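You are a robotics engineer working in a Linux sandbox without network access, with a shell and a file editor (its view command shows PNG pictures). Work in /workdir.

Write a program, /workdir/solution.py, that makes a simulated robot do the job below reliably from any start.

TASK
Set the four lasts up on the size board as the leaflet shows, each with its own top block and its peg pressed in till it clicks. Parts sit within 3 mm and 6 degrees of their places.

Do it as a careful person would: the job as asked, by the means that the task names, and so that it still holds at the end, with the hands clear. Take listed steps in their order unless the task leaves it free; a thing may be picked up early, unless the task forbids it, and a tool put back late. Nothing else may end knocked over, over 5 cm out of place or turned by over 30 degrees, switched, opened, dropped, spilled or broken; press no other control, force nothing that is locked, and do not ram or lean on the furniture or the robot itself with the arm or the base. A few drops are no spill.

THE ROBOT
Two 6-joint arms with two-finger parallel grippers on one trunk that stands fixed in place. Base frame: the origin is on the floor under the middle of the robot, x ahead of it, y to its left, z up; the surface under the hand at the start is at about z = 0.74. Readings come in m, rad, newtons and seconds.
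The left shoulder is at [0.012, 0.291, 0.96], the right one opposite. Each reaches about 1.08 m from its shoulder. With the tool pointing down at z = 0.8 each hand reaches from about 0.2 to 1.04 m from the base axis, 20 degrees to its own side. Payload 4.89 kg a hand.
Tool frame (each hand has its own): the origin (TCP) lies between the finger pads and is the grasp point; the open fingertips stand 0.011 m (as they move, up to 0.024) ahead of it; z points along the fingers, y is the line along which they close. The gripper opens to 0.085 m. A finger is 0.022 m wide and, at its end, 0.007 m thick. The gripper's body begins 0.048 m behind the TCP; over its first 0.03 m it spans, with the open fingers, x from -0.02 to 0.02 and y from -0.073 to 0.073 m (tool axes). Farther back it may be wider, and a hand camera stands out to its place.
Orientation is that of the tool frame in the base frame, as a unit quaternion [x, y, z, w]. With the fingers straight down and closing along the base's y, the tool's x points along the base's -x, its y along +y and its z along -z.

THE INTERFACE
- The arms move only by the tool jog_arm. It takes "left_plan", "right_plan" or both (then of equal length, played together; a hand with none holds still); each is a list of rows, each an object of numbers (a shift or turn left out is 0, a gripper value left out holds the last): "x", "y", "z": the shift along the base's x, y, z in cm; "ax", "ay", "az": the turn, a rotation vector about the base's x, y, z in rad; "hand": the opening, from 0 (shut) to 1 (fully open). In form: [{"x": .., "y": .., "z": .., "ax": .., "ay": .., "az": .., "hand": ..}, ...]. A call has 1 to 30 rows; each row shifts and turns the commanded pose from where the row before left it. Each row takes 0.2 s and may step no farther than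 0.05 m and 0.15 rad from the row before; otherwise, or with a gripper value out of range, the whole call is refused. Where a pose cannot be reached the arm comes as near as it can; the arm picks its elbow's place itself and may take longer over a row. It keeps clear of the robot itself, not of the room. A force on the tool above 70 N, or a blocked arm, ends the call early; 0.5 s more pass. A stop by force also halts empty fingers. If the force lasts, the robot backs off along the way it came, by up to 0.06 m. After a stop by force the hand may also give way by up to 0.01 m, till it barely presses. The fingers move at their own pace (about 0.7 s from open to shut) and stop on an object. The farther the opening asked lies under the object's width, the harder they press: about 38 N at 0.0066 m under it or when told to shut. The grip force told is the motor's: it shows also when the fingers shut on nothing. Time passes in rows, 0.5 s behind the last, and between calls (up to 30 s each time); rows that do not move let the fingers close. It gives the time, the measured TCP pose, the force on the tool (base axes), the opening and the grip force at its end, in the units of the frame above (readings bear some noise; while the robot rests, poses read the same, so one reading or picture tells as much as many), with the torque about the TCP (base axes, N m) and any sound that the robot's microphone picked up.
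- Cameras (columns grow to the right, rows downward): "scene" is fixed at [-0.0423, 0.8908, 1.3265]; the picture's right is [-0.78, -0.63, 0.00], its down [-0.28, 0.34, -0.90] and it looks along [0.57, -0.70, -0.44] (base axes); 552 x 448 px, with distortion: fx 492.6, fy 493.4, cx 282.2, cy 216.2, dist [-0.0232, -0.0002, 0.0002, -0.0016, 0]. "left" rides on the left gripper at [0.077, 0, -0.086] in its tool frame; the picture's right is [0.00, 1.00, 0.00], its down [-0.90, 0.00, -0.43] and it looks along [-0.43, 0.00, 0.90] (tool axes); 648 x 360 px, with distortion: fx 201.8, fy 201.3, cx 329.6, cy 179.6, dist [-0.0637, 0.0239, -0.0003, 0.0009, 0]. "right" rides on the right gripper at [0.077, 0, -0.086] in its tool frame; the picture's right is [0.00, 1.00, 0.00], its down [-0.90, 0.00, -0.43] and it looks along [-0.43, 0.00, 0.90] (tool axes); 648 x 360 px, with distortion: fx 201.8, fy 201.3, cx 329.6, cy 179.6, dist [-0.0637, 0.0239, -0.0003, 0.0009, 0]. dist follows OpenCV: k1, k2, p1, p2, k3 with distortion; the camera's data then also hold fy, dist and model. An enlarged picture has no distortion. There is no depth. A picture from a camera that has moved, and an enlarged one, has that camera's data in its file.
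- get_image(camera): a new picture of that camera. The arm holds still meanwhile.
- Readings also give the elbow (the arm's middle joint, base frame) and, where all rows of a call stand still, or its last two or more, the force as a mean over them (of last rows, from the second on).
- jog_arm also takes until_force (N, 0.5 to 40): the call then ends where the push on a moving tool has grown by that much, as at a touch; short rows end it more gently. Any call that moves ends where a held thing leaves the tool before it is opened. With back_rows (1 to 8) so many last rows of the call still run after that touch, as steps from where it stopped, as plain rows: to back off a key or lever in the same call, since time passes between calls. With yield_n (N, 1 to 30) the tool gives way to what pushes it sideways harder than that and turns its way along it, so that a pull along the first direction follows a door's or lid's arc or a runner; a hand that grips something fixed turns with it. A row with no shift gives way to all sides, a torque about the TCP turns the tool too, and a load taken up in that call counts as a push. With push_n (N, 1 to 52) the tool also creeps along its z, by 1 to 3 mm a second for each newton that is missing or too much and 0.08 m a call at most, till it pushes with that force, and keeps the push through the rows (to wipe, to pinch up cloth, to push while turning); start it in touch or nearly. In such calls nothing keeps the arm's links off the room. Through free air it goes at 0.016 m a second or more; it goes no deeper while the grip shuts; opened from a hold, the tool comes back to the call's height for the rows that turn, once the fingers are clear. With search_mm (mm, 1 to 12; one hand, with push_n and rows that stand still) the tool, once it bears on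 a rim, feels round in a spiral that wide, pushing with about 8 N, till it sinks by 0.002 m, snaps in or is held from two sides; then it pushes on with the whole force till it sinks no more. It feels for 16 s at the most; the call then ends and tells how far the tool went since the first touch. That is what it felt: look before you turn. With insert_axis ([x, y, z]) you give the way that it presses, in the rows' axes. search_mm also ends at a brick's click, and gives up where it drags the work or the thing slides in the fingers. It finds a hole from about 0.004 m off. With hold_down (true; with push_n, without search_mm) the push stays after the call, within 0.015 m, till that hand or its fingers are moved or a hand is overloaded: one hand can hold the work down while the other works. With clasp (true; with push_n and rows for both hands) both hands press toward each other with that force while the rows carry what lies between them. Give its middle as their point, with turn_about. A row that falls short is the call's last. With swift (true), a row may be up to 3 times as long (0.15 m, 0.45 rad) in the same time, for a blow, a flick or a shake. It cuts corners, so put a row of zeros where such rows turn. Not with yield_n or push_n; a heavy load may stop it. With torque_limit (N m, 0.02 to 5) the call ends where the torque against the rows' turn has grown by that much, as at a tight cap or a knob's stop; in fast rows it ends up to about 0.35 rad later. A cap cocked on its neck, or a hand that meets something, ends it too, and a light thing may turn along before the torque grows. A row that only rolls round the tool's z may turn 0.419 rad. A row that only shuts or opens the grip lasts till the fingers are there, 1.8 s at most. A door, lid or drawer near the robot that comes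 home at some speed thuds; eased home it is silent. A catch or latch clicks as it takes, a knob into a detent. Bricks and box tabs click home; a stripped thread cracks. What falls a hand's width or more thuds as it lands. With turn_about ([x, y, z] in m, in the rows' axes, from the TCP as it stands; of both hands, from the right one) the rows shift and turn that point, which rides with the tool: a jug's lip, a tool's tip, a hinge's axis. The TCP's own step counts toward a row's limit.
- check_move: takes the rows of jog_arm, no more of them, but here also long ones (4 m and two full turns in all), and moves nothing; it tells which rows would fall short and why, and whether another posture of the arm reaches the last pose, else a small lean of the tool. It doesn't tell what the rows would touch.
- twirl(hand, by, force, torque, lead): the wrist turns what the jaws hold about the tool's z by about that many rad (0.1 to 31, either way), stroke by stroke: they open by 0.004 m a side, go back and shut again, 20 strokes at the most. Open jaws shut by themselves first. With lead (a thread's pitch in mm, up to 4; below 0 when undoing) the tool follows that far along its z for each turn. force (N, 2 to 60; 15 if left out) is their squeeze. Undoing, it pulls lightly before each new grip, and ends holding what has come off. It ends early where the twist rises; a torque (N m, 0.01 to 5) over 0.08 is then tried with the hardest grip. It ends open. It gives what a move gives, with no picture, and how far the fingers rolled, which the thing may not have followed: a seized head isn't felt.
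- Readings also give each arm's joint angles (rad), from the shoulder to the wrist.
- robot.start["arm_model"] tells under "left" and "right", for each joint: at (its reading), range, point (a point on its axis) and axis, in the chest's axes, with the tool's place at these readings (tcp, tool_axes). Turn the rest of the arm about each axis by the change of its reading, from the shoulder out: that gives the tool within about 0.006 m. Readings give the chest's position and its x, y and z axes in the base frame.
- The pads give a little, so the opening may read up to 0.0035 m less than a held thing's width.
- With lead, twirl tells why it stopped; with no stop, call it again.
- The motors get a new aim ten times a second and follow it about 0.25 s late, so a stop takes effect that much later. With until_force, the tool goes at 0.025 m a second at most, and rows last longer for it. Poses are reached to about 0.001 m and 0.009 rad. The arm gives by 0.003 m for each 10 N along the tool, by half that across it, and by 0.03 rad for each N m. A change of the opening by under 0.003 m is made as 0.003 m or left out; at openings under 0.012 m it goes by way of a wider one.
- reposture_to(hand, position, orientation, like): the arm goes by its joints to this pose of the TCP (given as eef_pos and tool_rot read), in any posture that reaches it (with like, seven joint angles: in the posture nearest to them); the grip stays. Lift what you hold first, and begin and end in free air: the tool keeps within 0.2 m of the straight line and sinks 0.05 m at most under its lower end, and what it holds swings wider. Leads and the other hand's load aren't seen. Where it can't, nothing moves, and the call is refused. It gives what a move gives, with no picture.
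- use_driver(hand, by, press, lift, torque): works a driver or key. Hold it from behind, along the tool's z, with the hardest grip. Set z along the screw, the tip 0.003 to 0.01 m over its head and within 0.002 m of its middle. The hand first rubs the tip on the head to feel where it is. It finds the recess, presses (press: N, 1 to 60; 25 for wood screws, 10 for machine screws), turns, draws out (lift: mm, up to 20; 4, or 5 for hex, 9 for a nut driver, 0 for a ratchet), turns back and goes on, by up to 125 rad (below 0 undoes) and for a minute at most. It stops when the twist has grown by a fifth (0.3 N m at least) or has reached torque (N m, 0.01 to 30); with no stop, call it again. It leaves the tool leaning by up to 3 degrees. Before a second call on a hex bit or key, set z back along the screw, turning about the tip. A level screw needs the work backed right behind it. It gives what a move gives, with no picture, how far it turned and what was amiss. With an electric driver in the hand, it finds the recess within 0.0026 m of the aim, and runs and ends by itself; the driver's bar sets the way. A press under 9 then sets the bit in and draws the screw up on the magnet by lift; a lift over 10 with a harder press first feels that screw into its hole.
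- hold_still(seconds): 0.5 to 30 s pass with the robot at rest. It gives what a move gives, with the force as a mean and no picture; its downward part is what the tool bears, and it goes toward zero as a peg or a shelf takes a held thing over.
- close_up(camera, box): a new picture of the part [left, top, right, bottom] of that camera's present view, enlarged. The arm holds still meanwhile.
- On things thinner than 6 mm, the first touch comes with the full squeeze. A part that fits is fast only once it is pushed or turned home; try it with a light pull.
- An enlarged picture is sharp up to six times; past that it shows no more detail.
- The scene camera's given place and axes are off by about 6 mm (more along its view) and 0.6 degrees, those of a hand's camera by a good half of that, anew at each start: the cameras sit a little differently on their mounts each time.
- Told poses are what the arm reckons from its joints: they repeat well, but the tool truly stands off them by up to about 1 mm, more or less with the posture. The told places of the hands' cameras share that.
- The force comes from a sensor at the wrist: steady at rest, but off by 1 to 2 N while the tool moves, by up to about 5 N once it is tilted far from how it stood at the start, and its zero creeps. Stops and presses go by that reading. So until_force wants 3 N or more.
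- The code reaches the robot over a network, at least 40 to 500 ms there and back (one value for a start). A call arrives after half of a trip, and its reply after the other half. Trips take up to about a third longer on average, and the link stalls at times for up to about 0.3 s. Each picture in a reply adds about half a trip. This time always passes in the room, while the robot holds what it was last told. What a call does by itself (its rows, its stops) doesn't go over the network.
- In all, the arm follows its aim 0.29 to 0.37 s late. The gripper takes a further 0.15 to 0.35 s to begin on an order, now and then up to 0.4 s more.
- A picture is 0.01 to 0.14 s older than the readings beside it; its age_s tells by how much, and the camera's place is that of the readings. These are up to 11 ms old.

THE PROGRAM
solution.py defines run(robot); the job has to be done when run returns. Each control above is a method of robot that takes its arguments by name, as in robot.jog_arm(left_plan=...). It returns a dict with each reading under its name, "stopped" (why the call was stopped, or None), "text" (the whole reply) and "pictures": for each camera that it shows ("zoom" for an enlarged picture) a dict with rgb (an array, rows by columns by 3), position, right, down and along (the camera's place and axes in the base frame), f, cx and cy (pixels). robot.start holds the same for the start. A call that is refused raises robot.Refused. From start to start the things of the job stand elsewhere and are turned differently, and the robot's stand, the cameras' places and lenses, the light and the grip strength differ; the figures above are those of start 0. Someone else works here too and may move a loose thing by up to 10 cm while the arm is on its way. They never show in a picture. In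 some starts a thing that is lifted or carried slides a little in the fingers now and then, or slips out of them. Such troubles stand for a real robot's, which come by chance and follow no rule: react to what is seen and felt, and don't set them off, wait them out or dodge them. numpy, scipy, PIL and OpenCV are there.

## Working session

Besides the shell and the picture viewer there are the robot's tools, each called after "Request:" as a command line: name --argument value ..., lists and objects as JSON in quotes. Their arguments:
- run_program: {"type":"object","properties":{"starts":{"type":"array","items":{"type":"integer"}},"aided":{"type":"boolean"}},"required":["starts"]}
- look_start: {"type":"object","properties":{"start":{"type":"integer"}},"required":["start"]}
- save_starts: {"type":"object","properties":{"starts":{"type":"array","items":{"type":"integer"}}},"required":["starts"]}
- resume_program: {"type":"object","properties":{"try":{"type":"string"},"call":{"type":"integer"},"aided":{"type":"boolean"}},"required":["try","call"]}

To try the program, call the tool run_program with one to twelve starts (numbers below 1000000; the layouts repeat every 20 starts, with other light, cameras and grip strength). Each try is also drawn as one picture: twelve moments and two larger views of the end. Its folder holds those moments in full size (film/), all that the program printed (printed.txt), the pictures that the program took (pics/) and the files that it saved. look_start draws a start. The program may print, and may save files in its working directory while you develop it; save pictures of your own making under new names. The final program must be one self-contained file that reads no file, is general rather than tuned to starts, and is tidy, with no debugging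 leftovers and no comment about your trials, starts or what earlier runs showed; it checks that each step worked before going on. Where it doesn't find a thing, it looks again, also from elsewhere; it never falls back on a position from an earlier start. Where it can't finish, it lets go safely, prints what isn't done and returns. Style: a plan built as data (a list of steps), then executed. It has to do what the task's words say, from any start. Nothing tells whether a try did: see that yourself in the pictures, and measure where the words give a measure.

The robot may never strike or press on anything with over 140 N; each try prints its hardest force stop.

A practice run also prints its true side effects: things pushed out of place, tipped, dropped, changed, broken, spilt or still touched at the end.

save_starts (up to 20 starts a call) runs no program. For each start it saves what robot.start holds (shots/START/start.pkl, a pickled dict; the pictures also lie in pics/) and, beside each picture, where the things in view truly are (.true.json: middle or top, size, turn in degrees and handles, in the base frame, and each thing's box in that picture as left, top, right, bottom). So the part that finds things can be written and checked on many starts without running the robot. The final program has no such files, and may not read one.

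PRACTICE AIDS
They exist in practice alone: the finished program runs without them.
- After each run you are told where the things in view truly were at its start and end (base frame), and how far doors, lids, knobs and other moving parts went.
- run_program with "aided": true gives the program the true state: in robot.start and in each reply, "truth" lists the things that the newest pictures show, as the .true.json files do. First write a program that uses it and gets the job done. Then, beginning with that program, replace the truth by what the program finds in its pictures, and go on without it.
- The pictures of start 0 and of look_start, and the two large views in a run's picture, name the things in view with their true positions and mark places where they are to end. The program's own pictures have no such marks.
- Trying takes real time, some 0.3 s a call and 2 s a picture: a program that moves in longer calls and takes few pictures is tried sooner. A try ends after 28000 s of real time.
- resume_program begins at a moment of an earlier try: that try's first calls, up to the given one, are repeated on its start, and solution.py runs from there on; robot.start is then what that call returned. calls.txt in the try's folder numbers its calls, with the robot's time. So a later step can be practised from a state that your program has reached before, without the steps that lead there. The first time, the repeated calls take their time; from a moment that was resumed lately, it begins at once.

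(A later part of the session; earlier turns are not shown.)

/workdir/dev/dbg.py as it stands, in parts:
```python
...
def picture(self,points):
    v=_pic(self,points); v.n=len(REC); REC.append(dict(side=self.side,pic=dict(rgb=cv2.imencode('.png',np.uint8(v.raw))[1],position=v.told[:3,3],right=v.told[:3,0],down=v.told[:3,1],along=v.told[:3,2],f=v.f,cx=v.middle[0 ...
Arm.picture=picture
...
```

```bash
cd /workdir && cat src/c_view.py src/d_fit.py src/e_arm.py
```

```text
# ---------------------------------------------------------------- pictures

TABLE_COLOUR = np.array([100, 84.5, 73])


def soft(value, threshold, width):
    return np.clip((value - threshold) / width + 0.5, 0, 1)


def colour_balance(view):
    """The gains that give the bare table, which fills the upper part of a wide view, its own colour."""
    width, height = view.size
    return TABLE_COLOUR / np.median(view.rgb[:height // 2, width // 8:-width // 8], axis=(0, 1))


class View:
    """An undistorted picture with its camera's pose, and maps (cues) of what its pixels show."""

    def __init__(self, picture, mount=np.eye(4), balance=(1, 1, 1)):
        axes = np.stack([picture[key] for key in ("right", "down", "along")], axis=1)
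        self.told = frame(picture["position"], Rotation.from_matrix(axes).as_matrix())
        self.pose = self.told @ mount
        self.f, self.middle = picture["f"], np.array([picture["cx"], picture["cy"]])
        self.rgb = cv2.GaussianBlur(picture["rgb"].astype(np.float32), (0, 0), 0.7)
        self.size = np.array(self.rgb.shape[1::-1])
        self.balance = np.float32(balance)
        self.tool, self.fingers = np.eye(4), ()
        self.cues = {}

    @property
    def eye(self):
        return self.pose[:3, 3]

    def depth(self, points):
        return (points - self.eye) @ self.pose[:3, 2]

    def project(self, points):
        local = (points - self.eye) @ self.pose[:3, :3]
        return self.middle + self.f * local[..., :2] / np.maximum(local[..., 2:], 0.01)

    def on_plane(self, pixels, height):
        flat = (np.asarray(pixels) - self.middle) / self.f
        rays = flat @ self.pose[:3, :2].T + self.pose[:3, 2]
        return self.eye + rays * (height - self.eye[2]) / np.minimum(rays[..., 2:], -0.05)

    def shows(self, pixels):
        return np.all((pixels > 2) & (pixels < self.size - 3), axis=-1)

    def behind_hand(self, points):
        back = inverse(self.tool)
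        eye = place(back, self.eye)
        rays = place(back, points) - eye + 1e-9
        hidden = np.zeros(len(points), bool)
        for low, high in self.fingers:
            near, far = np.sort([(low - MM - eye) / rays, (high + MM - eye) / rays], axis=0)
            hidden |= (near.max(axis=1) < np.minimum(far.min(axis=1), 1)) & (far.min(axis=1) > 0)
        return hidden

    def pick(self, image, pixels):
        whole = np.clip(np.rint(pixels), 0, self.size - 1).astype(int)
        return image[whole[..., 1], whole[..., 0]]

    def sample(self, image, pixels):
        return cv2.remap(image, np.float32(pixels), None, cv2.INTER_LINEAR, borderMode=cv2.BORDER_REPLICATE)

    def patches(self, name):
        """The connected patches in which a cue is strong: the middle and the number of pixels of each."""
        masks = [np.uint8(self.cue(name) > 0.5)]
        if name == "white":    # a white head and its bright shaft run together; opening parts them
            size = int(1.2 * HEAD_RADIUS * self.f / np.linalg.norm(self.on_plane(self.size / 2, TABLE) - self.eye)) | 1
            masks.append(cv2.morphologyEx(masks[0], cv2.MORPH_OPEN, cv2.getStructuringElement(cv2.MORPH_ELLIPSE, (size, size))))
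        found = []
        for mask in masks:
            _, _, stats, middles = cv2.connectedComponentsWithStats(mask)
            found += [(middle, count) for middle, count in zip(middles[1:], stats[1:, cv2.CC_STAT_AREA])
                      if count >= 12 and not any(np.linalg.norm(middle - other) < 2 for other, _ in found)]
        return found

    def cue(self, name):
        if not self.cues:
            r, g, b = np.moveaxis(np.log(self.rgb * self.balance + 6), 2, 0)
            light = (r + g + b) / 3
            spread = np.maximum(np.maximum(r, g), b) - np.minimum(np.minimum(r, g), b)
            self.cues = {
                "light": light * 1.5,
                "green": soft(np.minimum(g - r, g - b), 0.13, 0.2),
                "red": soft(np.minimum(r - g, r - b), 0.62, 0.25),
                "blue": soft(np.minimum(b - r, (b - g) * 1.5), 0.35, 0.25),
                "yellow": soft(g - b, 0.72, 0.25) * soft(r - g, -0.08, 0.1) * soft(g - r, -0.42, 0.1),
                "white": soft(-spread, -0.15, 0.1) * soft(light, 4.88, 0.2),
                "paper": soft(-spread, -0.19, 0.1) * soft(light, np.percentile(light[::4, ::4], 96) - 0.28, 0.1),
                "steel": soft(-spread, -0.19, 0.1),
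                "wood": soft(g - b, 0.24, 0.1) * soft(r - g, 0.05, 0.1),
            }
        return self.cues[name]

    def outline(self, shape, pose, spacing):
        """The shape's visible lines: points, their pixels, outward normals in the picture, cues,
        and whether each is on the silhouette."""
        eye = place(inverse(pose), self.eye)
        edge, fraction = shape.rim(eye, spacing)
        start, end = np.moveaxis(shape.points[shape.edges[edge]], 1, 0)
        points, tangents = start + fraction[:, None] * (end - start), unit(end - start)
        cues = shape.paints[shape.own_face[edge]]
        outward = unit(np.cross(eye - points, tangents))
        keep = shape.rimmed & ~shape.hides(eye, points - 0.7 * MM * outward + 3 * (points - eye), 0)
        points, tangents, cues, rim_count = points[keep], tangents[keep], cues[keep], keep.sum()
        if shape.marks:
            spots, along, normals, names = shape.marks
            keep = (np.einsum("ij,ij->i", normals, unit(eye - spots)) > 0.2) | ~normals.any(axis=1)
            keep &= ~shape.hides(eye, spots) & (np.linalg.norm(np.cross(along, unit(eye - spots)), axis=1) > 0.4)
            points, tangents, cues = (np.concatenate(pair) for pair in (
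                (points, spots[keep]), (tangents, along[keep]), (cues, names[keep])))
        pixels = self.project(place(pose, points))
        run = unit(self.project(place(pose, points + MM * tangents)) - pixels)
        return points, pixels, np.stack([-run[:, 1], run[:, 0]], axis=1), cues, np.arange(len(cues)) < rim_count

    def trace(self, pixels, normals, cues, reach):
        """For each pixel, how far along its normal the cue's edge lies (nan where there is none)."""
        steps = np.arange(-int(reach) - 4, int(reach) + 5)
        lines = pixels[:, None] + steps[None, :, None] * normals[:, None]
        colours = self.sample(self.rgb, lines)
        fall = np.zeros((len(pixels), len(steps) - 6))
        for name in set(cues):
            rows = cues == name
            if name in ("shade", "paper", "steel", "white", "wood"):
                logs = np.log(colours[rows] + 10)
                fall[rows] = 2.5 * np.abs(logs[:, 1:-5] + logs[:, 2:-4] - logs[:, 4:-2] - logs[:, 5:-1]).max(axis=2) / 2
            else:
                value = self.sample(self.cue(name), lines[rows])
                fall[rows] = (value[:, :-6] + value[:, 1:-5] + value[:, 2:-4]
                              - value[:, 4:-2] - value[:, 5:-1] - value[:, 6:]) / 3
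        peak = (fall[:, 1:-1] >= fall[:, :-2]) & (fall[:, 1:-1] >= fall[:, 2:])
        merit = np.minimum(fall[:, 1:-1], 1) * peak * (1 - 0.5 * (steps[4:-4] / (reach + 1)) ** 2)
        best, rows = merit.argmax(axis=1) + 4, np.arange(len(pixels))
        around = colours[rows[:, None], best[:, None] + np.arange(-3, 4)]
        change = around[:, 0] - around[:, -1]
        share = np.einsum("nkc,nc->nk", around - around[:, -1:], change) / ((change ** 2).sum(axis=1)[:, None] + 1)
        offset = steps[best] + np.clip(share, 0, 1).sum(axis=1) - 3.5
        found = (merit.max(axis=1) > 0.3) & self.shows(pixels + offset[:, None] * normals)
        return np.where(found, offset, np.nan)


# ---------------------------------------------------------------- fitting shapes to pictures

Edges = namedtuple("Edges", "points misses slopes seen pixel")
Fit = namedtuple("Fit", "pose score seen")


def freedom(shifts, turns, axes=np.eye(3), lever=np.zeros(3)):
    """The twists that a fit may use: how far a thing may lie off along and about each of the axes.

    lever leads from the point about which it turns to its centre.
    """
    turns = np.diag(turns) @ axes.T
    return np.block([[np.diag(shifts) @ axes.T, np.zeros((3, 3))], [np.cross(turns, lever), turns]])


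ON_TABLE = freedom((0.03, 0.03, 0), (0, 0, 0.5))
NEARLY_LEVEL = freedom((0.01, 0.01, MM), (0.02, 0.02, 0.2))
ANY_WAY = freedom((0.02, 0.02, 0.01), (0.3, 0.3, 0.5))


def behind(view, points, things):
    """Which of the points lie behind one of the things."""
    hidden = np.zeros(len(points), bool)
    for thing in things:
        back = inverse(thing.pose)
        eye, local = place(back, view.eye), place(back, points)
        near = np.linalg.norm(np.cross(unit(local - eye), thing.shape.centre - eye), axis=1) < thing.shape.radius
        if near.any():
            hidden[near] |= thing.shape.hides(eye, local[near])
    return hidden


def match_edges(view, shape, pose, reach, others=()):
    """Pairs the shape's lines with the picture's edges within reach. Against another green
    thing an outline shows by its shade alone, and an edge of shade need not show at all."""
    pixel = max(view.depth(place(pose, shape.centre)), 0.05) / view.f
    points, pixels, normals, cues, on_rim = view.outline(shape, pose, max(3 * pixel, shape.radius / 28))
    points = place(pose, points)
    beyond = view.eye + 3 * (points + MM * normals @ view.pose[:3, :2].T - view.eye)
    green = [thing for thing in others if "green" in thing.shape.paints]
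    cues = np.where(on_rim & (cues == "green") & behind(view, beyond, green), "shade", cues)
    keep = view.shows(pixels) & ~view.behind_hand(points) & ~behind(view, points, others)
    seen, offsets = keep.sum() / max(len(keep), 1), np.full(len(keep), np.nan)
    if keep.any():
        offsets[keep] = view.trace(pixels[keep], normals[keep], cues[keep], max(reach / pixel, 2))
    keep &= (cues != "shade") | ~np.isnan(offsets)
    slant = np.einsum("ij,ij->i", normals, pixels - view.middle) / view.f
    slopes = normals @ view.pose[:3, :2].T - slant[:, None] * view.pose[:3, 2]
    return Edges(points[keep], (offsets * view.depth(points) / view.f)[keep], slopes[keep], seen, pixel)


def robust_solve(jacobian, misses, scale, so_far, trust):
    """The step, in units of the prior, that best closes the misses.

    Outliers count little, and all the misses together count as trust independent ones.
    """
    step = np.zeros(jacobian.shape[1])
    for width in (2 * scale, scale, scale, 0.6 * scale):
        weights = (1 + ((misses - jacobian @ step) / width) ** 2) ** -1.5 / (0.3 * MM) ** 2 * min(1, trust / len(misses))
        weighted = jacobian.T * weights
        step = np.linalg.solve(weighted @ jacobian + np.eye(len(step)), weighted @ misses - so_far)
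    return step


def fit(shape, pose, views, twists, reaches, others):
    """Moves the shape onto the edges in the views.

    score: the share of its lines in sight that lie on one; seen: how many whole outlines' worth were in sight.
    """
    so_far = np.zeros(len(twists))
    for reach in reaches:
        centre = place(pose, shape.centre)
        matches = [match_edges(view, shape, pose, reach, others) for view in views]
        points, misses, slopes = (np.concatenate([match[k] for match in matches]) for k in range(3))
        found = ~np.isnan(misses)
        if found.sum() < 8:
            return Fit(pose, 0.0, 0.0)
        pixel = max(match.pixel for match in matches)
        jacobian = np.c_[slopes, np.cross(points - centre, slopes)][found] @ twists.T
        step = robust_solve(jacobian, misses[found], max(reach / 2, pixel), so_far, 20)
        so_far += step
        twist = step @ twists
        pose = shifted(turned(pose, twist[3:], centre), twist[:3])
    close = np.abs(misses[found] - jacobian @ step) < max(0.7 * MM, 1.2 * pixel)
    return Fit(pose, close.sum() / len(misses), sum(match.seen for match in matches))


def calibrate(shape, pose, views):
    """From views of a fixed shape: its pose, and the camera's true pose in its told one."""
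    mount, so_far = np.eye(4), np.zeros(12)
    spread = np.r_[0.03, 0.03, 0, 0, 0, 0.2, 3 * [6 * MM], 3 * [0.01]]
    for reach in MM * np.array([12, 10, 6, 4, 2, 1.5, 1.5]):
        centre, rows, misses, expected = place(pose, shape.centre), [], [], 0
        for view in views:
            view.pose = view.told @ mount
            edges = match_edges(view, shape, pose, reach)
            found = ~np.isnan(edges.misses)
            points, slopes, axes = edges.points[found], edges.slopes[found], view.pose[:3, :3]
            rows.append(np.c_[slopes, np.cross(points - centre, slopes),
                              -slopes @ axes, -np.cross(points - view.eye, slopes) @ axes] * spread)
            misses.append(edges.misses[found])
            expected += len(found)
        misses = np.concatenate(misses)
        if len(misses) < 100:
            return Fit(pose, 0.0, 0.0), mount
        step = robust_solve(np.vstack(rows), misses, max(reach / 2, MM), so_far, 60)
        so_far += step
        step = step * spread
        pose = shifted(turned(pose, step[3:6], centre), step[:3])
        mount = mount @ frame(step[6:9], turn(step[9:]))
    return Fit(pose, np.sum(np.abs(misses) < 1.2 * MM) / expected, 1.0), mount


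def guesses(view, shape, paint, rest, others=()):
    """Likely poses of a shape at rest, from the patches of one of its paints: (likeness, pose) each."""
    spins = frame(), *(frame(rotation=turn(angle * Z)) for angle in np.radians(np.arange(5, 360, 5)))
    poses = np.array(spins) @ rest
    skins, normals = (np.einsum("yij,nj->yni", poses[:, :3, :3], vectors)
                      for vectors in (shape.skin, shape.normals[shape.skin_face]))
    skins += poses[:, None, :3, 3]
    paints = shape.paints[shape.skin_face]
    height = skins[0, paints == paint, 2].mean()

    def footprint(origins, name):
        """Where the skin points of one paint fall in the picture, and how many pixels each covers."""
        points = skins[:, paints == name] + origins[:, None]
        facing = np.maximum(np.einsum("ynd,ynd->yn", normals[:, paints == name], view.eye - points), 1e-6)
        return view.project(points), facing * view.f ** 2 / np.abs(view.depth(points)) ** 3 * shape.areas.sum() / len(paints)

    found = []
    for middle, count in view.patches(paint):
        spot = view.on_plane(middle, height)
        origins = (spot - skins[:, paints == paint].mean(axis=1)) * (1, 1, 0)
        pixels, areas = footprint(origins, paint)
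        if not areas.sum(axis=1).min() / 4 < count < 2 * areas.sum(axis=1).max() or behind(view, spot[None], others)[0]:
            continue
        for _ in range(2):
            origins += spot - view.on_plane(np.einsum("yn,ynd->yd", areas, pixels) / areas.sum(axis=1)[:, None], height)
            pixels, areas = footprint(origins, paint)
        likeness = np.ones(len(poses))
        for name in set(paints):
            pixels, areas = footprint(origins, name)
            covered = (np.where(view.shows(pixels), view.pick(view.cue(name), pixels), 0.4) * areas).sum(axis=1)
            likeness *= 0.1 + covered / (areas.sum(axis=1) + (name == paint) * np.maximum(count - covered, 0))
        peaks = np.flatnonzero(likeness >= np.maximum(np.roll(likeness, 1), np.roll(likeness, -1)))
        found += [(likeness[k], shifted(poses[k], origins[k])) for k in peaks[np.argsort(-likeness[peaks])][:4]]
    return found


# ---------------------------------------------------------------- one arm

class Setback(Exception):
    """Something did not go as planned; the step is to be looked at and tried again."""


ROLL_LIMIT, STRETCH_LIMIT = 2.9, 0.985
ROW_SHIFT, ROW_TURN, MOST_ROWS = 0.045, 0.14, 30


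class Arm:
    """An arm with its hand and hand camera: where it is, what it can reach, and its plain moves."""

    def __init__(self, robot, side):
        self.robot, self.side, self.outward = robot, side, 1 if side == "left" else -1
        model = robot.start["arm_model"][side]
        joints, across = np.add(model["point"], robot.start["chest position"]), np.array(model["axis"][1])
        self.base, self.offset = joints[0], (joints[6] - joints[0]) @ across
        self.span = np.linalg.norm(np.cross(np.diff(joints[[1, 3, 4]], axis=0), across), axis=1).sum()
        self.wrist_link = abs((joints[6] - joints[5]) @ model["axis"][5])
        self.tool_link = abs(np.subtract(model["tcp"], model["point"][5]) @ model["axis"][6])
        self.note(robot.start)
        self.wide = View(robot.start["pictures"][side])
        self.lens_readings = [inverse(self.pose) @ self.wide.told]
        self.mount, self.balance = np.eye(4), colour_balance(self.wide)
        self.load = self.hold = None    # the part in the hand, and its pose in the tool frame

    def note(self, reply):
        self.reply = reply
        self.pose = frame(reply[self.side + "_eef_pos"], Rotation.from_quat(reply[self.side + "_tool_rot"]).as_matrix())
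        self.opening = max(reply[self.side + "_opening"], 0)
        self.force = np.array(reply.get(self.side + "_mean force", reply[self.side + "_contact_force"]))

    # reach

    def wrist(self, position, axis):
        """The wrist's centre, the direction of the link that leads to it, and the elbow's axis."""
        centre = position - self.tool_link * axis
        out = (centre - self.base)[:2]
        azimuth = heading(out) - np.arcsin(np.clip(self.offset / np.linalg.norm(out), -1, 1))
        across = np.array([-np.sin(azimuth), np.cos(azimuth), 0])
        return centre, unit(np.cross(axis, across)), across

    def wrist_corners(self, pose):
        centre, ahead, across = self.wrist(pose[:3, 3], pose[:3, 2])
        return centre - self.wrist_link * ahead - np.outer([0, 0.5, 1], self.offset * across)

    def roll(self, pose):
        ahead = self.wrist(pose[:3, 3], pose[:3, 2])[1]
        return np.arctan2(-ahead @ pose[:3, 1], -ahead @ pose[:3, 0])

    def rolled(self, position, axis, roll):
        ahead = self.wrist(position, axis)[1]
        x = -np.cos(roll) * ahead - np.sin(roll) * np.cross(ahead, axis)
        return frame(position, np.stack([x, np.cross(axis, x), axis], axis=1))

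    def stretch(self, pose):
        return np.linalg.norm(self.wrist_corners(pose)[-1] - self.base) / self.span

    def reaches(self, pose):
        return 0.25 < self.stretch(pose) < STRETCH_LIMIT and abs(self.roll(pose)) < ROLL_LIMIT and pose[2, 2] < -0.4

    def body(self, pose, opening):
        """Points on the hand and the wrist."""
        return np.vstack([place(pose, hand_points(round(opening, 3))), *(self.wrist_corners(pose)[:, None] + WRIST_BALL)])

    def bulk(self, pose, opening):
        """Points on the hand, the wrist and what the hand holds."""
        body = self.body(pose, opening)
        return np.vstack([body, place(pose @ self.hold, self.load.shape.skin)]) if self.load else body

    def line(self, start, end, shift=ROW_SHIFT):
        """Poses from start (left out) to end, a row apart, with the wrist rolling within its range."""
        rolls, count = (self.roll(start), self.roll(end)), 0
        while True:
            count += 1 + count // 6
            poses = [self.rolled(start[:3, 3] * (1 - part) + end[:3, 3] * part,
                                 unit(start[:3, 2] * (1 - part) + end[:3, 2] * part),
                                 rolls[0] * (1 - part) + rolls[1] * part) for part in np.linspace(0, 1, count + 1)]
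            steps = np.array([difference(a, b) for a, b in zip(poses, poses[1:])])
            if np.all(np.linalg.norm(steps.reshape(-1, 2, 3), axis=2) <= (shift, ROW_TURN)):
                return poses[1:]

    # moves

    def jog(self, rows, **options):
        """Plays the rows; tells whether something stopped the hand."""
        for first in range(0, len(rows), MOST_ROWS):
            self.note(self.robot.jog_arm(**{self.side + "_plan": rows[first:first + MOST_ROWS]}, **options))
            if self.reply["stopped"]:
                return True
        return False

    def rows(self, poses):
        steps = [difference(a, b) * (100, 100, 100, 1, 1, 1) for a, b in zip([self.pose] + poses, poses)]
        return [dict(zip(("x", "y", "z", "ax", "ay", "az"), step.tolist())) for step in steps]

    def go(self, *waypoints, shift=ROW_SHIFT):
        """Through free air by way of the waypoints, resting for a row at each."""
        poses = []
        for start, end in zip((self.pose,) + waypoints, waypoints):
            poses += self.line(start, end, shift) + [end]
        for _ in range(2):
            if self.jog(self.rows(poses)):
                break
            miss = difference(self.pose, waypoints[-1])
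            if np.linalg.norm(miss[:3]) < 2.5 * MM and np.linalg.norm(miss[3:]) < 0.025:
                return
            if np.linalg.norm(miss[:3]) > 0.03:
                break
            poses = self.line(self.pose, waypoints[-1], shift)
        raise Setback(f"the {self.side} hand did not get where it was sent ({self.reply['stopped']})")

    def feel(self, end, force, shift=5 * MM):
        """Slowly toward end; tells whether the hand touched something on the way."""
        return self.jog(self.rows(self.line(self.pose, end, shift)), until_force=force)

    def rise(self, height):
        self.go(shifted(self.pose, height * Z), shift=0.02)

    def open_to(self, opening):
        self.jog([{"hand": float(np.clip(opening / FULL_OPENING, 0, 1))}])

    # camera

    @property
    def lens(self):
        """The camera's told pose in the tool frame, as the mean of the readings."""
        readings = np.array(self.lens_readings)
        return frame(readings[:, :3, 3].mean(axis=0), Rotation.from_matrix(readings[:, :3, :3]).mean().as_matrix())

    def viewpoint(self, target, distance, bearing, lean=0.0):
        """The pose that shows the target clear of the fingers; the camera is on the side opposite to bearing."""
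        tool = frame(rotation=turn(bearing * Z) @ turn(-lean * Y) @ DOWN)
        camera = tool @ self.lens
        return shifted(tool, target - camera[:3, 3] - distance * camera[:3, :3] @ unit(np.array([0, -0.3, 1])))

    def picture(self, points):
        """An enlarged picture of the part of the view that holds the points."""
        self.wide.pose = self.pose @ self.lens @ self.mount
        pixels = np.clip(self.wide.project(points), 0, self.wide.size)
        low, high = pixels.min(axis=0), pixels.max(axis=0)
        half = self.wide.size * np.clip(((high - low) / self.wide.size).max(), 1 / 6, 1) / 2
        middle = np.clip((low + high) / 2, half, self.wide.size - half)
        reply = self.robot.close_up(camera=self.side, box=np.r_[middle - half, middle + half].round(1).tolist())
        view = View(reply["pictures"]["zoom"], self.mount, self.balance)
        self.lens_readings.append(inverse(self.pose) @ view.told)
        self.pose = view.tool = view.told @ inverse(self.lens)
        view.fingers = finger_boxes(self.opening)
        return view
```

```bash
cd /workdir && cat src/f_things.py src/g_parts.py src/h_plan.py src/i_scene.py
```

```text
# ---------------------------------------------------------------- the things on the table

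SURE, FAIR = 0.65, 0.5    # scores of a fit


def lying(shape, down):
    """The pose in which the shape rests on z = 0, with the given side of it as near down as it will stay."""
    facets = ConvexHull(shape.points).equations
    facets = facets[facets[:, :3] @ unit(np.array(down, float)) > 0.8]
    facet = facets[np.argmax(facets[:, :3] @ shape.centre + facets[:, 3])]
    return frame(-facet[3] * Z, swing(facet[:3], -Z))


class Thing:
    """Something on the table, and where it is believed to be (pose; None while that is unknown).

    paint: the colour by which it is spotted. rests: the ways it stands on z = 0 as a rule; falls: other ways.
    """

    def __init__(self, name, shape, paint, rests=(np.eye(4),), falls=()):
        self.name, self.shape, self.paint, self.rests, self.falls = name, shape, paint, list(rests), list(falls)
        self.pose = self.last_seen = None
        self.fitted = False

    @property
    def points(self):
        return place(self.pose, self.shape.points)

    @property
    def centre(self):
        return place(self.pose, self.shape.centre)

    def surroundings(self, margin):
        """Points that frame it in a picture."""
        return (self.points[::7, None] + margin * np.vstack([np.eye(3), -np.eye(3)])).reshape(-1, 3)

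    def lose(self, where):
        self.pose, self.last_seen = None, where

    def gap(self, pose, other):
        """How far apart two poses of it are, at the worst point."""
        return np.linalg.norm(place(pose, self.shape.points) - place(other, self.shape.points), axis=1).max()

    def refit(self, pose, views, others, twists=ON_TABLE, reach=None):
        """The best fit near a pose, in those of the views that show it."""
        points = place(pose, self.shape.skin[::10])
        views = [view for view in views if view.shows(view.project(points)).mean() > 0.2]
        if not views:
            return Fit(pose, 0.0, 0.0)
        reach = reach or max(self.shape.radius / 6, 5 * MM)
        return fit(self.shape, pose, views, twists, np.geomspace(reach, 1.2 * MM, 7), others)

    def search(self, views, others, rests, allowed, twists=ON_TABLE, paints=()):
        """The best fit anywhere in the views; allowed tells which poses can be."""
        seeds = [seed for view, rest, paint in itertools.product(views, rests, (self.paint, *paints))
                 for seed in guesses(view, self.shape, paint, rest, others)]
        tried, best = [], Fit(None, 0.0, 0.0)
        for _, pose in sorted(seeds, key=lambda seed: -seed[0]):
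            if len(tried) >= 6 + 4 * len(rests) or best.score > 0.85:
                break
            if allowed(pose) and all(self.gap(pose, other) > self.shape.radius / 4 for other in tried):
                tried.append(pose)
                found = self.refit(pose, views, others, twists)
                if found.score > best.score and found.seen > 0.35:
                    best = found
        return best


# ---------------------------------------------------------------- the parts, and how each kind is handled

# held: the tool's pose in the part's frame once the fingers are shut; onto: the same as they come down
Grip = namedtuple("Grip", "held onto width cost")
LEANS = np.radians([0, 15, -15, 30, -30, 45, -45, 58, -58])


def pinches(spot, across, down, bite, width, lean):
    """The two tool poses that pinch a spot. The fingers close along across, lean from down about that
    line, and reach down by bite past the spot."""
    along = turn(lean * across) @ down
    sine, cosine = abs(np.sin(lean)), np.cos(lean)
    chord = min(bite / max(sine, 1e-6), 2 * PAD_HALF_WIDTH) / cosine
    ahead = np.sign(lean) * np.cross(across, down)
    tip = (spot + (bite - PAD_HALF_WIDTH * sine) * down
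           + (bite * sine / cosine - chord / 2 + PAD_HALF_WIDTH * cosine) * ahead)
    return [frame(tip - fingertip(width) * along, np.stack([np.cross(y, along), y, along], axis=1))
            for y in (across, -across)]


class Part(Thing):
    """A thing to be fitted to another (base); seat is its place in that one's frame.

    STATIONS: where it pauses on its way in, from the place of release. SHORT: how far above that
    place it may come to a stop. SAG: how far it may swing in the fingers by its own weight.
    """

    def __init__(self, name, colour, shape, base, seat, rests, falls):
        super().__init__(name, shape, colour, rests, [lying(shape, down) for down in falls])
        self.colour, self.scale, self.base, self.seat = colour, SCALE[colour], base, seat

    def releases(self):
        """The poses at which the hand may let go of it, in the base's frame."""
        return [self.seat]

    def stopovers(self):
        """The poses at which it may be let go on z = 0 to be gripped anew, with the cost of each."""
        tilts = [(frame(rotation=turn(angle * axis)), 3) for angle in (-0.45, 0.45) for axis in (X, Y)]
        return [(shifted(pose, -place(pose, self.shape.points)[:, 2].min() * Z), cost) for pose, cost in [(frame(), 0)] + tilts]


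class Last(Part):
    STATIONS, SHORT, SAG = MM * np.array([(0, 0, 25), (0, 0, 12), (0, 0, 10)]), 2.2 * MM, 0.15

    def __init__(self, colour, board):
        super().__init__(f"{colour} last", colour, last_shape(colour), board, pocket_pose(colour), [frame()], (Y, -Y))

    def grips(self, pose):
        """By the neck above the heel: across it, best with the camera over the toe, or lengthwise."""
        scale, wall = self.scale, self.scale * LAST_SECTIONS[NOTCH_BACK, 0]
        ways = [((wall - 12 * MM, scale * MM, scale * 60 * MM), Y, scale * 28 * MM, 0),
                (scale * MM * np.array([-65, 1, 58]), X, scale * 55 * MM, 5)]
        return [Grip(tool, tool, width, extra + 6 * lean ** 2 + 0.7 * (tool[0, 0] < -0.1))
                for (spot, across, width, extra), lean in itertools.product(ways, LEANS)
                for tool in pinches(np.array(spot), across, -Z, scale * 13 * MM, width, lean)]


class Block(Part):
    STATIONS, SHORT, SAG = MM * np.array([(3, 0, 52), (2.5, 0, 21), (-0.4, 0, 20)]), 3 * MM, 0.04

    def __init__(self, colour, last):
        shape = block_shape(colour)
        super().__init__(f"{colour} top block", colour, shape, last, frame(), [lying(shape, -Z)], (Y, -Y, -X, X + Z))

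    def grips(self, pose):
        """Across the ridge, ahead of the back face, if need be with the hand askew; or by the end faces."""
        scale, (back, _, foot), (front, *_) = self.scale, self.shape.points.min(axis=0), self.shape.points.max(axis=0)
        grips = []
        for lean, ahead in itertools.product(LEANS, MM * np.array([0, 3, 6])):
            spot = np.array([back + PAD_HALF_WIDTH + 2.5 * MM + ahead, scale * 2.3 * MM, scale * 64 * MM])
            for tool, skew in itertools.product(pinches(spot, Y, -Z, scale * 8 * MM, 29 * MM, lean), (0, 0.17, -0.17)):
                grips.append(Grip(tool, turned(tool, skew * X, spot), 29 * MM,
                                  10 * lean ** 2 + 200 * ahead + 15 * abs(skew) + 0.5 * (tool[0, 0] < 0)))
        spot = np.array([(back + front) / 2, scale * 1.6 * MM, foot + 9 * MM])
        return grips + [Grip(tool, tool, front - back, 2 + 3 * lean ** 2) for lean in LEANS
                        for tool in pinches(spot, X, -Z, 6.5 * MM, front - back, lean)]


class Peg(Part):
    ENTRY = 26 * MM    # how deep the hand puts it in before letting go
    STATIONS, SHORT, SAG = np.outer(ENTRY + MM * np.array([18, 7, 5]), Z), 12 * MM, 0.04

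    def __init__(self, colour, block):
        shape, self.length = peg_shape(colour), shaft_length(colour)
        super().__init__(f"{colour} peg", colour, shape, block, frame(SCALE[colour] * (PEG_HOLE + LAST_TOP * Z)),
                         [lying(shape, X), frame((HOLDER_FLOOR + self.length) * Z)], [Z])
        self.clicked = False

    def gap(self, pose, other):
        axis = np.outer([HEAD_LENGTH, -self.length], Z)
        return np.linalg.norm(place(pose, axis) - place(other, axis), axis=1).max()

    def releases(self):
        return [self.seat @ frame((self.length - self.ENTRY) * Z, turn(spin * Z)) for spin in np.radians(range(0, 360, 20))]

    def stopovers(self):
        return [(self.rests[0], 0)]

    def grips(self, pose):
        """By the head, so that the camera sees the shaft; a lying peg with a lean, to stand it up."""
        spot, width, down = HEAD_LENGTH / 2 * Z, 2 * HEAD_RADIUS, -pose[2, :3]
        upright = abs(down[2]) > 0.7
        if upright:
            ways = [(turn(spin * Z) @ Y, -Z, lean) for spin in np.radians(range(0, 180, 30)) for lean in LEANS[:5]]
        else:
            ways = [(unit(np.cross(down, Z)), down, lean) for lean in np.radians([0, 20, 30, 40, 50, -20, -30, -40, -50])]
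        return [Grip(tool, tool, width,
                     2 * upright * lean ** 2 + 15 * max(0.4 - angle_between(spot - place(tool, CAMERA_PLACE), -Z), 0))
                for across, down, lean in ways for tool in pinches(spot, across, down, 6.3 * MM, width, lean)]


# ---------------------------------------------------------------- choosing grips and routes

Pick = namedtuple("Pick", "cost arm grip opening")
Move = namedtuple("Move", "cost pick release")    # release: the part's pose as the hand lets go
HOVER, CRUISE, RELEASE_GAP = 0.07, TABLE + 0.125, 10 * MM


class Relief:
    """The heights of the things and the wall as seen from above, widened by three margins."""
    LOW, HIGH, CELL = np.array([0.1, -0.9]), np.array([1.3, 0.9]), 1.5 * MM
    MARGINS = (1, 3, 8)    # cells

    def __init__(self, board, things):
        heights = np.zeros(self.cells(self.HIGH)[::-1] + 1, np.float32)
        for thing in things:
            corners = thing.points[thing.shape.faces[thing.shape.normals @ thing.pose[2, :3] > 0]]
            corners = corners[np.argsort(corners[:, :, 2].max(axis=1))]
            layer = np.zeros_like(heights)
            for cells, top in zip(self.cells(corners), corners[:, :, 2].max(axis=1)):
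                cv2.fillConvexPoly(layer, cells, float(top))
            heights = np.maximum(heights, layer)
        cv2.fillConvexPoly(heights, self.cells(place(board.pose, rectangle(TABLE_HIGH[0], 2, -1, 1))), 2.0)
        self.layers = [np.maximum(cv2.dilate(heights, cv2.getStructuringElement(cv2.MORPH_ELLIPSE, (2 * k + 1,) * 2))
                                  + (k - 1) * self.CELL, TABLE) for k in self.MARGINS]

    def cells(self, points):
        return np.int32(np.rint((np.clip(points[..., :2], self.LOW, self.HIGH) - self.LOW) / self.CELL))

    def room(self, points):
        """How many of the margins the points keep, there and all the way up; 0 where they touch."""
        column, row = self.cells(points).T
        return sum(np.all(points[:, 2] > layer[row, column]) for layer in self.layers)


def strain(arm, pose, opening, relief):
    """The cost of coming down to a pose from above; infinite where that can't be done."""
    above, tilt = shifted(pose, (HOVER + 0.03) * Z), angle_between(pose[:3, 2], -Z)
    if not (arm.reaches(pose) and arm.reaches(above)):
        return np.inf
    return ((np.inf, 3, 1, 0)[relief.room(arm.body(pose, opening))] + 2 * tilt ** 3
            + 15 * max(arm.stretch(above) - 0.9, 0) + 2 * max(abs(arm.roll(pose)) - 2.5, 0)
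            + 2 * max(-arm.outward * pose[1, 3], 0))


def picks(arms, part, pose, relief):
    """The ways to take a part that lies at a pose, the best first."""
    found = []
    for arm, grip in itertools.product(arms, part.grips(pose)):
        cost, opening = min((strain(arm, pose @ grip.onto, grip.width + spare, relief) + extra, grip.width + spare)
                            for spare, extra in ((18 * MM, 0), (12 * MM, 0.5), (7 * MM, 1.5)))
        if cost < np.inf:
            found.append(Pick(grip.cost + cost, arm, grip, opening))
    return sorted(found, key=lambda pick: pick.cost)


def best_move(choices, releases, relief):
    """The best pair of a pick and a release (pose, extra cost); its cost is infinite if there is none."""
    best = Move(np.inf, None, None)
    for pick, (release, extra) in itertools.product(choices, releases):
        if pick.cost + extra < best.cost:
            cost = pick.cost + extra + max(strain(pick.arm, release @ pick.grip.held, pick.grip.width + gap, relief)
                                           for gap in (0, RELEASE_GAP))
            best = min(best, Move(cost, pick, release), key=lambda move: move.cost)
    return best


def free_spots(board, part, near, relief):
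    """Places on the table with room for the part whichever way it points, the nearest first."""
    grid = place(board.pose, [(x, y, 0) for x in np.arange(-0.15, 0.3, 0.05) for y in np.arange(-0.5, 0.51, 0.05)])
    disc = np.vstack([circle(MM * Z, radius, 40) for radius in np.linspace(0, part.shape.radius + 0.03, 8)])
    spots = []
    for spot in sorted(grid, key=lambda spot: np.linalg.norm(spot - near)):
        if relief.room(spot + disc) == 3 and all(np.linalg.norm(spot - other) > 0.07 for other in spots):
            spots.append(spot)
    return spots


def stopover_move(arms, choices, part, near, board, relief):
    """The best move to a free place on the table from where one more move would seat the part."""
    best, seats = Move(np.inf, None, None), [(part.base.pose @ pose, 0) for pose in part.releases()]
    stopovers = part.stopovers()
    for count, spot in enumerate(free_spots(board, part, near, relief)[:8]):
        if count >= 2 and best.pick:
            break
        for yaw in np.radians(range(0, 360, 45)):
            there = frame(spot, turn(yaw * Z)) @ frame(-place(stopovers[0][0], part.shape.centre) * (1, 1, 0))
            first = best_move(choices, [(there @ pose, cost) for pose, cost in stopovers], relief)
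            if first.cost < best.cost:
                second = best_move(picks(arms, part, there @ stopovers[0][0], relief), seats, relief)
                best = min(best, first._replace(cost=first.cost + second.cost), key=lambda move: move.cost)
    return best


# ---------------------------------------------------------------- the workplace: getting about and finding things

BOARD_VIEWS = ((-2.3, 0.33, 0.25), (-0.8, 0.24, 0), (0.8, 0.33, 0.25), (2.3, 0.24, 0))    # roll, distance, lean
SURVEY = ((0.39, 0.3), (0.17, 0.14), (-0.05, 0.14))    # x in the board's frame, lean


def area(middle, depth, width):
    return np.r_[middle[:2], TABLE] + rectangle(-depth / 2, depth / 2, -width / 2, width / 2)


class Workplace:
    """The arms, the things, and what is known of where they are."""

    def __init__(self, robot):
        self.arms = [Arm(robot, side) for side in HANDS]
        self.board = Thing("board", board_shape(), "wood")
        self.leaflet = Thing("leaflet", leaflet_shape(), "paper")
        self.holders = [Thing("peg holder", holder_shape(), "wood") for _ in HANDS]
        self.lasts = [Last(colour, self.board) for colour in COLOURS]
        self.blocks = [Block(last.colour, last) for last in self.lasts]
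        self.pegs = [Peg(block.colour, block) for block in self.blocks]
        self.parts = self.lasts + self.blocks + self.pegs
        self.loose = self.lasts + self.holders + self.blocks + self.pegs

    def known(self, *without):
        return [thing for thing in [self.board, self.leaflet] + self.loose if thing.pose is not None and thing not in without]

    def relief(self, *without):
        return Relief(self.board, self.known(*without))

    def nearer_arm(self, point):
        return self.arms[int(point[1] < 0)]

    # getting about

    def park(self, arm):
        goal = frame((0.33, 0.55 * arm.outward, 1.08), DOWN)
        if self.board.pose is None:
            arm.go(goal)
        elif np.linalg.norm(difference(arm.pose, goal)) > 0.03:
            arm.go(*self.route(arm, goal, arm.opening), goal)

    def make_way_for(self, arm):
        self.park(self.arms[arm is self.arms[0]])

    def route(self, arm, goal, opening):
        """Waypoints over the things, from straight above the hand to straight above the goal."""
        relief = self.relief(arm.load)

        def raised(pose, height):
            return shifted(pose, max(height - arm.bulk(pose, opening)[:, 2].min(), 0) * Z)

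        def drawn_back(pose):
            return shifted(pose, min(self.board.pose[0, 3] + 0.12 - pose[0, 3], 0) * X)

        for least, height, detour in itertools.product((3, 1), (CRUISE, CRUISE + 0.04, CRUISE + 0.17), (False, True)):
            start, end = raised(arm.pose, height), raised(goal, height)
            route = [start, drawn_back(start), drawn_back(end), end] if detour else [start, end]
            poses = [pose for a, b in zip(route, route[1:]) for pose in arm.line(a, b, 0.02)]
            if all(arm.stretch(pose) < STRETCH_LIMIT and relief.room(arm.bulk(pose, opening)) >= least for pose in poses):
                return route
        raise Setback(f"there is no free way for the {arm.side} hand")

    def travel(self, arm, goal, opening=None):
        """Up, over the things and down to the goal; the fingers take the opening on the way."""
        self.make_way_for(arm)
        route = self.route(arm, goal, max(arm.opening, opening or 0))
        if opening is not None and abs(opening - arm.opening) > 2 * MM:
            arm.go(route[0])
            arm.open_to(opening)
        arm.go(*route, goal)

    def look_from_afar(self, arm, target, distance, bearing, lean, points):
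        """A picture of the points from a viewpoint, drawn back as far as the arm and the things demand."""
        pose, relief = arm.viewpoint(target, distance, bearing, lean), self.relief()
        for _ in range(30):
            if arm.reaches(pose) and relief.room(arm.body(pose, FULL_OPENING)) == 3:
                break
            pose = shifted(pose, 0.01 * unit((arm.base - pose[:3, 3]) * (1, 1, 0)))
        self.travel(arm, pose, FULL_OPENING)
        return arm.picture(points)

    def look_round(self, point, size, rolls):
        """Pictures of a place from several sides."""
        arm = self.nearer_arm(point)
        aim, facing = np.r_[point[:2], TABLE], heading(arm.wrist(point, -Z)[1])
        return [self.look_from_afar(arm, aim, 0.25 + size / 4, facing + roll, 0.2, area(aim, size, size)) for roll in rolls]

    def survey(self, arm, skew=0.0):
        """Pictures of the arm's side of the table."""
        aims = [(place(self.board.pose, (x, 0.38 * arm.outward, 0)), lean) for x, lean in SURVEY]
        return [self.look_from_afar(arm, aim, 0.43, skew * arm.outward, lean, area(aim, 0.34, 0.6)) for aim, lean in aims]

    # finding things

    def find_board(self, arm):
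        """Finds the board, and from views of it how the arm's camera sits on its mount."""
        self.make_way_for(arm)
        for offset in (0 * X, -0.1 * X, 0.06 * X, 0.2 * Y, -0.2 * Y):
            aim = np.array([0.62, 0, TABLE]) + offset
            arm.go(arm.viewpoint(aim, 0.46, 0, 0.14))
            view = arm.picture(area(aim, 0.7, 1.2))
            arm.balance = view.balance = colour_balance(view)
            found = self.board.search([view], (), [frame(TABLE * Z)], lambda pose: True)
            if found.score > 0.25:
                self.board.pose = found.pose
                facing = heading(arm.wrist(self.board.centre, -Z)[1])
                views = [self.look_from_afar(arm, self.board.centre, distance, facing + roll, lean, self.board.points)
                         for roll, distance, lean in BOARD_VIEWS]
                found, mount = calibrate(self.board.shape, found.pose, views)
                if found.score > 0.8:
                    self.board.pose, arm.mount = found.pose, mount
                    return
        raise Setback("the board is not to be seen")

    def find_leaflet(self, arm):
        for offset in (0, 0.15, -0.15):
            aim = place(self.board.pose, (0.42, offset, 0.1))
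            if self.find(self.leaflet, [self.look_from_afar(arm, aim, 0.5, 0, 0.9, area(aim, 0.6, 1.2))]):
                return
        raise Setback("the leaflet is not to be seen")

    def find(self, thing, views, fallen=False):
        """Searches the views for a thing, and tells whether it was there. One that has fallen may lie any way."""
        def allowed(pose):
            middle = place(pose, thing.shape.centre)
            local = place(inverse(self.board.pose), middle)[:2]
            return (np.all((TABLE_LOW < local) & (local < TABLE_HIGH))
                    and all(np.linalg.norm(twin.centre - middle) > 0.04 for twin in others if twin.name == thing.name))

        others = self.known(thing)
        found = thing.search(views, others, [shifted(rest, TABLE * Z) for rest in thing.rests], allowed)
        if fallen and found.score < 0.8:
            rests = [shifted(rest, (TABLE + level) * Z) for level in (0, 0.013, 0.035) for rest in thing.rests[:1] + thing.falls]
            found = max(found, thing.search(views, others, rests, allowed, ANY_WAY, {"green"} & set(thing.shape.paints)),
                        key=lambda found: found.score)
        if found.score > FAIR:
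            thing.pose = found.pose
        return found.score > FAIR

    def review(self, views):
        """Checks that the loose things which the views show are where they are believed to be."""
        for thing in self.loose:
            if thing.pose is not None and not thing.fitted:
                found = thing.refit(thing.pose, views, self.known(thing), reach=4 * MM)
                if found.seen > 0.8 and found.score < 0.4:
                    self.find(thing, views)

    def locate(self, part):
        """Finds a part whose place isn't known: about where it was last seen, then all over the table."""
        def searches():
            if part.last_seen is not None:
                yield self.look_round(part.last_seen, 0.4, (-0.9, 0.9))
                yield self.look_round(part.last_seen, 0.6, (2.2, 0, -2.2))
            for skew in (0, -0.9):
                yield self.survey(self.arms[0], skew) + self.survey(self.arms[1], skew)
                yield self.look_round(self.board.centre, 0.6, (1.6 + skew, -1.6 + skew))

        for views in searches():
            if self.find(part, views, fallen=True):
                return self.review(views)
        raise Setback(f"the {part.name} is not to be found")

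    def take_stock(self):
        """Calibrates the cameras and finds everything."""
        views = []
        for arm in self.arms:
            self.find_board(arm)
            if self.leaflet.pose is None:
                self.find_leaflet(arm)
            views += self.survey(arm)
        for thing in self.loose:
            self.find(thing, views)
        for part in self.parts:
            if part.pose is None:
                self.locate(part)
```

```bash
cd /workdir && sed -i "s/truth=getattr(self.robot,'last',{}).get('truth'),//" dev/dbg.py && python3 dev/build.py dev/dbg.py && python3 -c "import ast;ast.parse(open('solution.py').read())" && cat dev/lib.py dev/build.py dev/mont.py && ls runs | tail -5
```

```text
import glob,sys,pickle,time
sys.path.insert(0,'/workdir/dev')
from mont import mont
for _f in sorted(glob.glob('/workdir/src/*.py')): exec(compile(open(_f).read(),_f,'exec'))
np.set_printoptions(suppress=True,linewidth=200,precision=4)
def draw(view,items,gain=None,im=None):
    if im is None:
        im=view.rgb; im=np.clip(im*(gain or 110/np.median(im.max(2))*0.9),0,255).astype(np.uint8)
    for shape,pose in items:
        e=match_edges(view,shape,pose,1.5*MM)
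        for p,q in zip(view.project(e.points),e.misses):
            cv2.circle(im,(int(p[0]*8),int(p[1]*8)),8,(255,0,255) if np.isnan(q) else (255,255,0) if abs(q)<max(0.7*MM,1.2*e.pixel) else (255,0,0),-1,cv2.LINE_AA,3)
    return im
import json
def start_views(s,cams=('left','right')):
    d=pickle.load(open(f'/workdir/shots/{s}/start.pkl','rb')); out=[]
    for h in cams:
        p=dict(d['pictures'][h]); K=np.array([[p['f'],0,p['cx']],[0,p['fy'],p['cy']],[0,0,1]]); K2=np.array([[p['f']*.96,0,p['cx']],[0,p['f']*.96,p['cy']],[0,0,1]])
        p['rgb']=cv2.undistort(p['rgb'],K,np.array(p['dist']),None,K2); p['f']*=.96
        v=View(p)
        if h!='scene': v.tool=frame(d[h+'_eef_pos'],Rotation.from_quat(d[h+'_tool_rot']).as_matrix()); v.fingers=finger_boxes(0.085)
        out.append(v)
    return out
def truth(s):
    T={}
    for c in ['scene','left','right']:
        for t in json.load(open(f'/workdir/shots/{s%20}/pics/000_{c}.true.json'))['things']: T[tname(t)]=t
    return T
def tname(t):
    n=t['name']
    if 'peg' in n: return {60:'red',63:'yellow',66:'blue',69:'white'}[round(t['size'][2]*1000)]+' peg'
    if 'leaflet' in n: return 'leaflet'
    return n.split('-')[0]+(' last' if 'toed' in n else ' block')
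class FakeRobot:
    def __init__(s,n): s.start=pickle.load(open(f'/workdir/shots/{n%20}/start.pkl','rb'))
def load_survey(path):
    L=pickle.load(open(path,'rb')); out={}
    for h in HANDS:
        R=[l for l in L if l['side']==h]; bal=colour_balance(View(R[0]['pic']))
        for l in R:
            v=l['v']=View(l['pic'],np.eye(4),bal); v.tool=l['tool']; v.fingers=finger_boxes(l['opening']); v.tag=l['tag']; v.side=h
        out[h]=[l['v'] for l in R]
    return out
def board_seed(v,B):
    px=v.patches('wood')[0]; (cx,cy),size,ang=cv2.minAreaRect(np.float32(v.on_plane(px,TABLE+BOARD_SIZE[2])[:,:2])); fits=[]
    for k in range(4):
        R=turn(Z*(np.radians(ang)+k*np.pi/2)); fits.append(fit(B,frame(np.r_[cx,cy,TABLE]-R[:,0]*BOARD_SIZE[0]/2,R),[v],reaches=(20,12,8,5,3)))
    return max(fits,key=lambda f:f.score)
def board_seed(v,B):
    G=sorted(guesses(v,B,'wood',frame(TABLE*Z)),key=lambda g:-g[0])[:4]
    return max([fit(B,p,[v],reaches=(25,15,10,6,4,3)) for _,p in G],key=lambda f:f.score)
class Th:
    def __init__(s,name,shape,paint,rests): s.name,s.shape,s.paint,s.rests,s.pose=name,shape,paint,rests,None
def all_things():
    up=frame(TABLE*Z); T=[Th('leaflet',leaflet_shape(),'paper',[up])]
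    T+=[Th(c+' last',last_shape(c),c,[up]) for c in COLOURS]
    T+=[Th('holder',holder_shape(),'wood',[up]) for _ in 'ab']
    T+=[Th(c+' block',block_shape(c),c,[frame((TABLE-SCALE[c]*SEAT)*Z)]) for c in COLOURS]
    for c in COLOURS:
        L=shaft_length(c); sh=peg_shape(c); R=turn(Y*(np.pi/2-np.arctan2(HEAD_RADIUS-SHAFT_RADIUS,L-3.5*MM)))
        T.append(Th(c+' peg',sh,c,[frame((TABLE+HOLDER_FLOOR+L)*Z),frame((TABLE-(sh.points@R.T)[:,2].min())*Z,R)]))
    return T
def true_err(t,pose,tr):
    P=t.shape.points; mid=place(pose,(P.min(0)+P.max(0))/2); d=np.linalg.norm(mid-tr['centre'])*1000
    if 'peg' in t.name: return d,0
    return d,np.degrees(wrap(heading(pose[:3,0])-np.radians(tr['yaw']+(90 if t.name=='leaflet' else 0))))
def survey_set(n):
    D=pickle.load(open('/workdir/dev/prep.pkl','rb'))[n]; S=load_survey('/workdir/'+D['path'])
    for h in HANDS:
        for v in S[h]: v.pose=v.told@D['M'][h]
    return S,[v for h in HANDS for v in S[h] if v.tag in('survey','leaflet')],D['P']
import glob,sys
parts=[open(f).read().strip('\n') for f in sorted(glob.glob('/workdir/src/*.py'))]+[open(f).read().strip('\n') for f in sys.argv[1:]]
open('/workdir/solution.py','w').write('\n\n\n'.join(parts)+'\n')
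import sys
from PIL import Image
def mont(files,out,cols=2,scale=1.0):
    ims=[Image.open(f).convert('RGB') if isinstance(f,str) else Image.fromarray(f) for f in files]
    ims=[i.resize((int(i.width*scale),int(i.height*scale)),Image.LANCZOS) if scale!=1 else i for i in ims]
    w=max(i.width for i in ims);h=max(i.height for i in ims)
    rows=(len(ims)+cols-1)//cols
    M=Image.new('RGB',(w*cols,h*rows))
    for k,i in enumerate(ims): M.paste(i,((k%cols)*w,(k//cols)*h))
    M.save(out)
if __name__=='__main__':
    mont(sys.argv[4:],sys.argv[1],int(sys.argv[2]),float(sys.argv[3]))
012_start40
013_start40
013_start43
013_start44
013_start55
```

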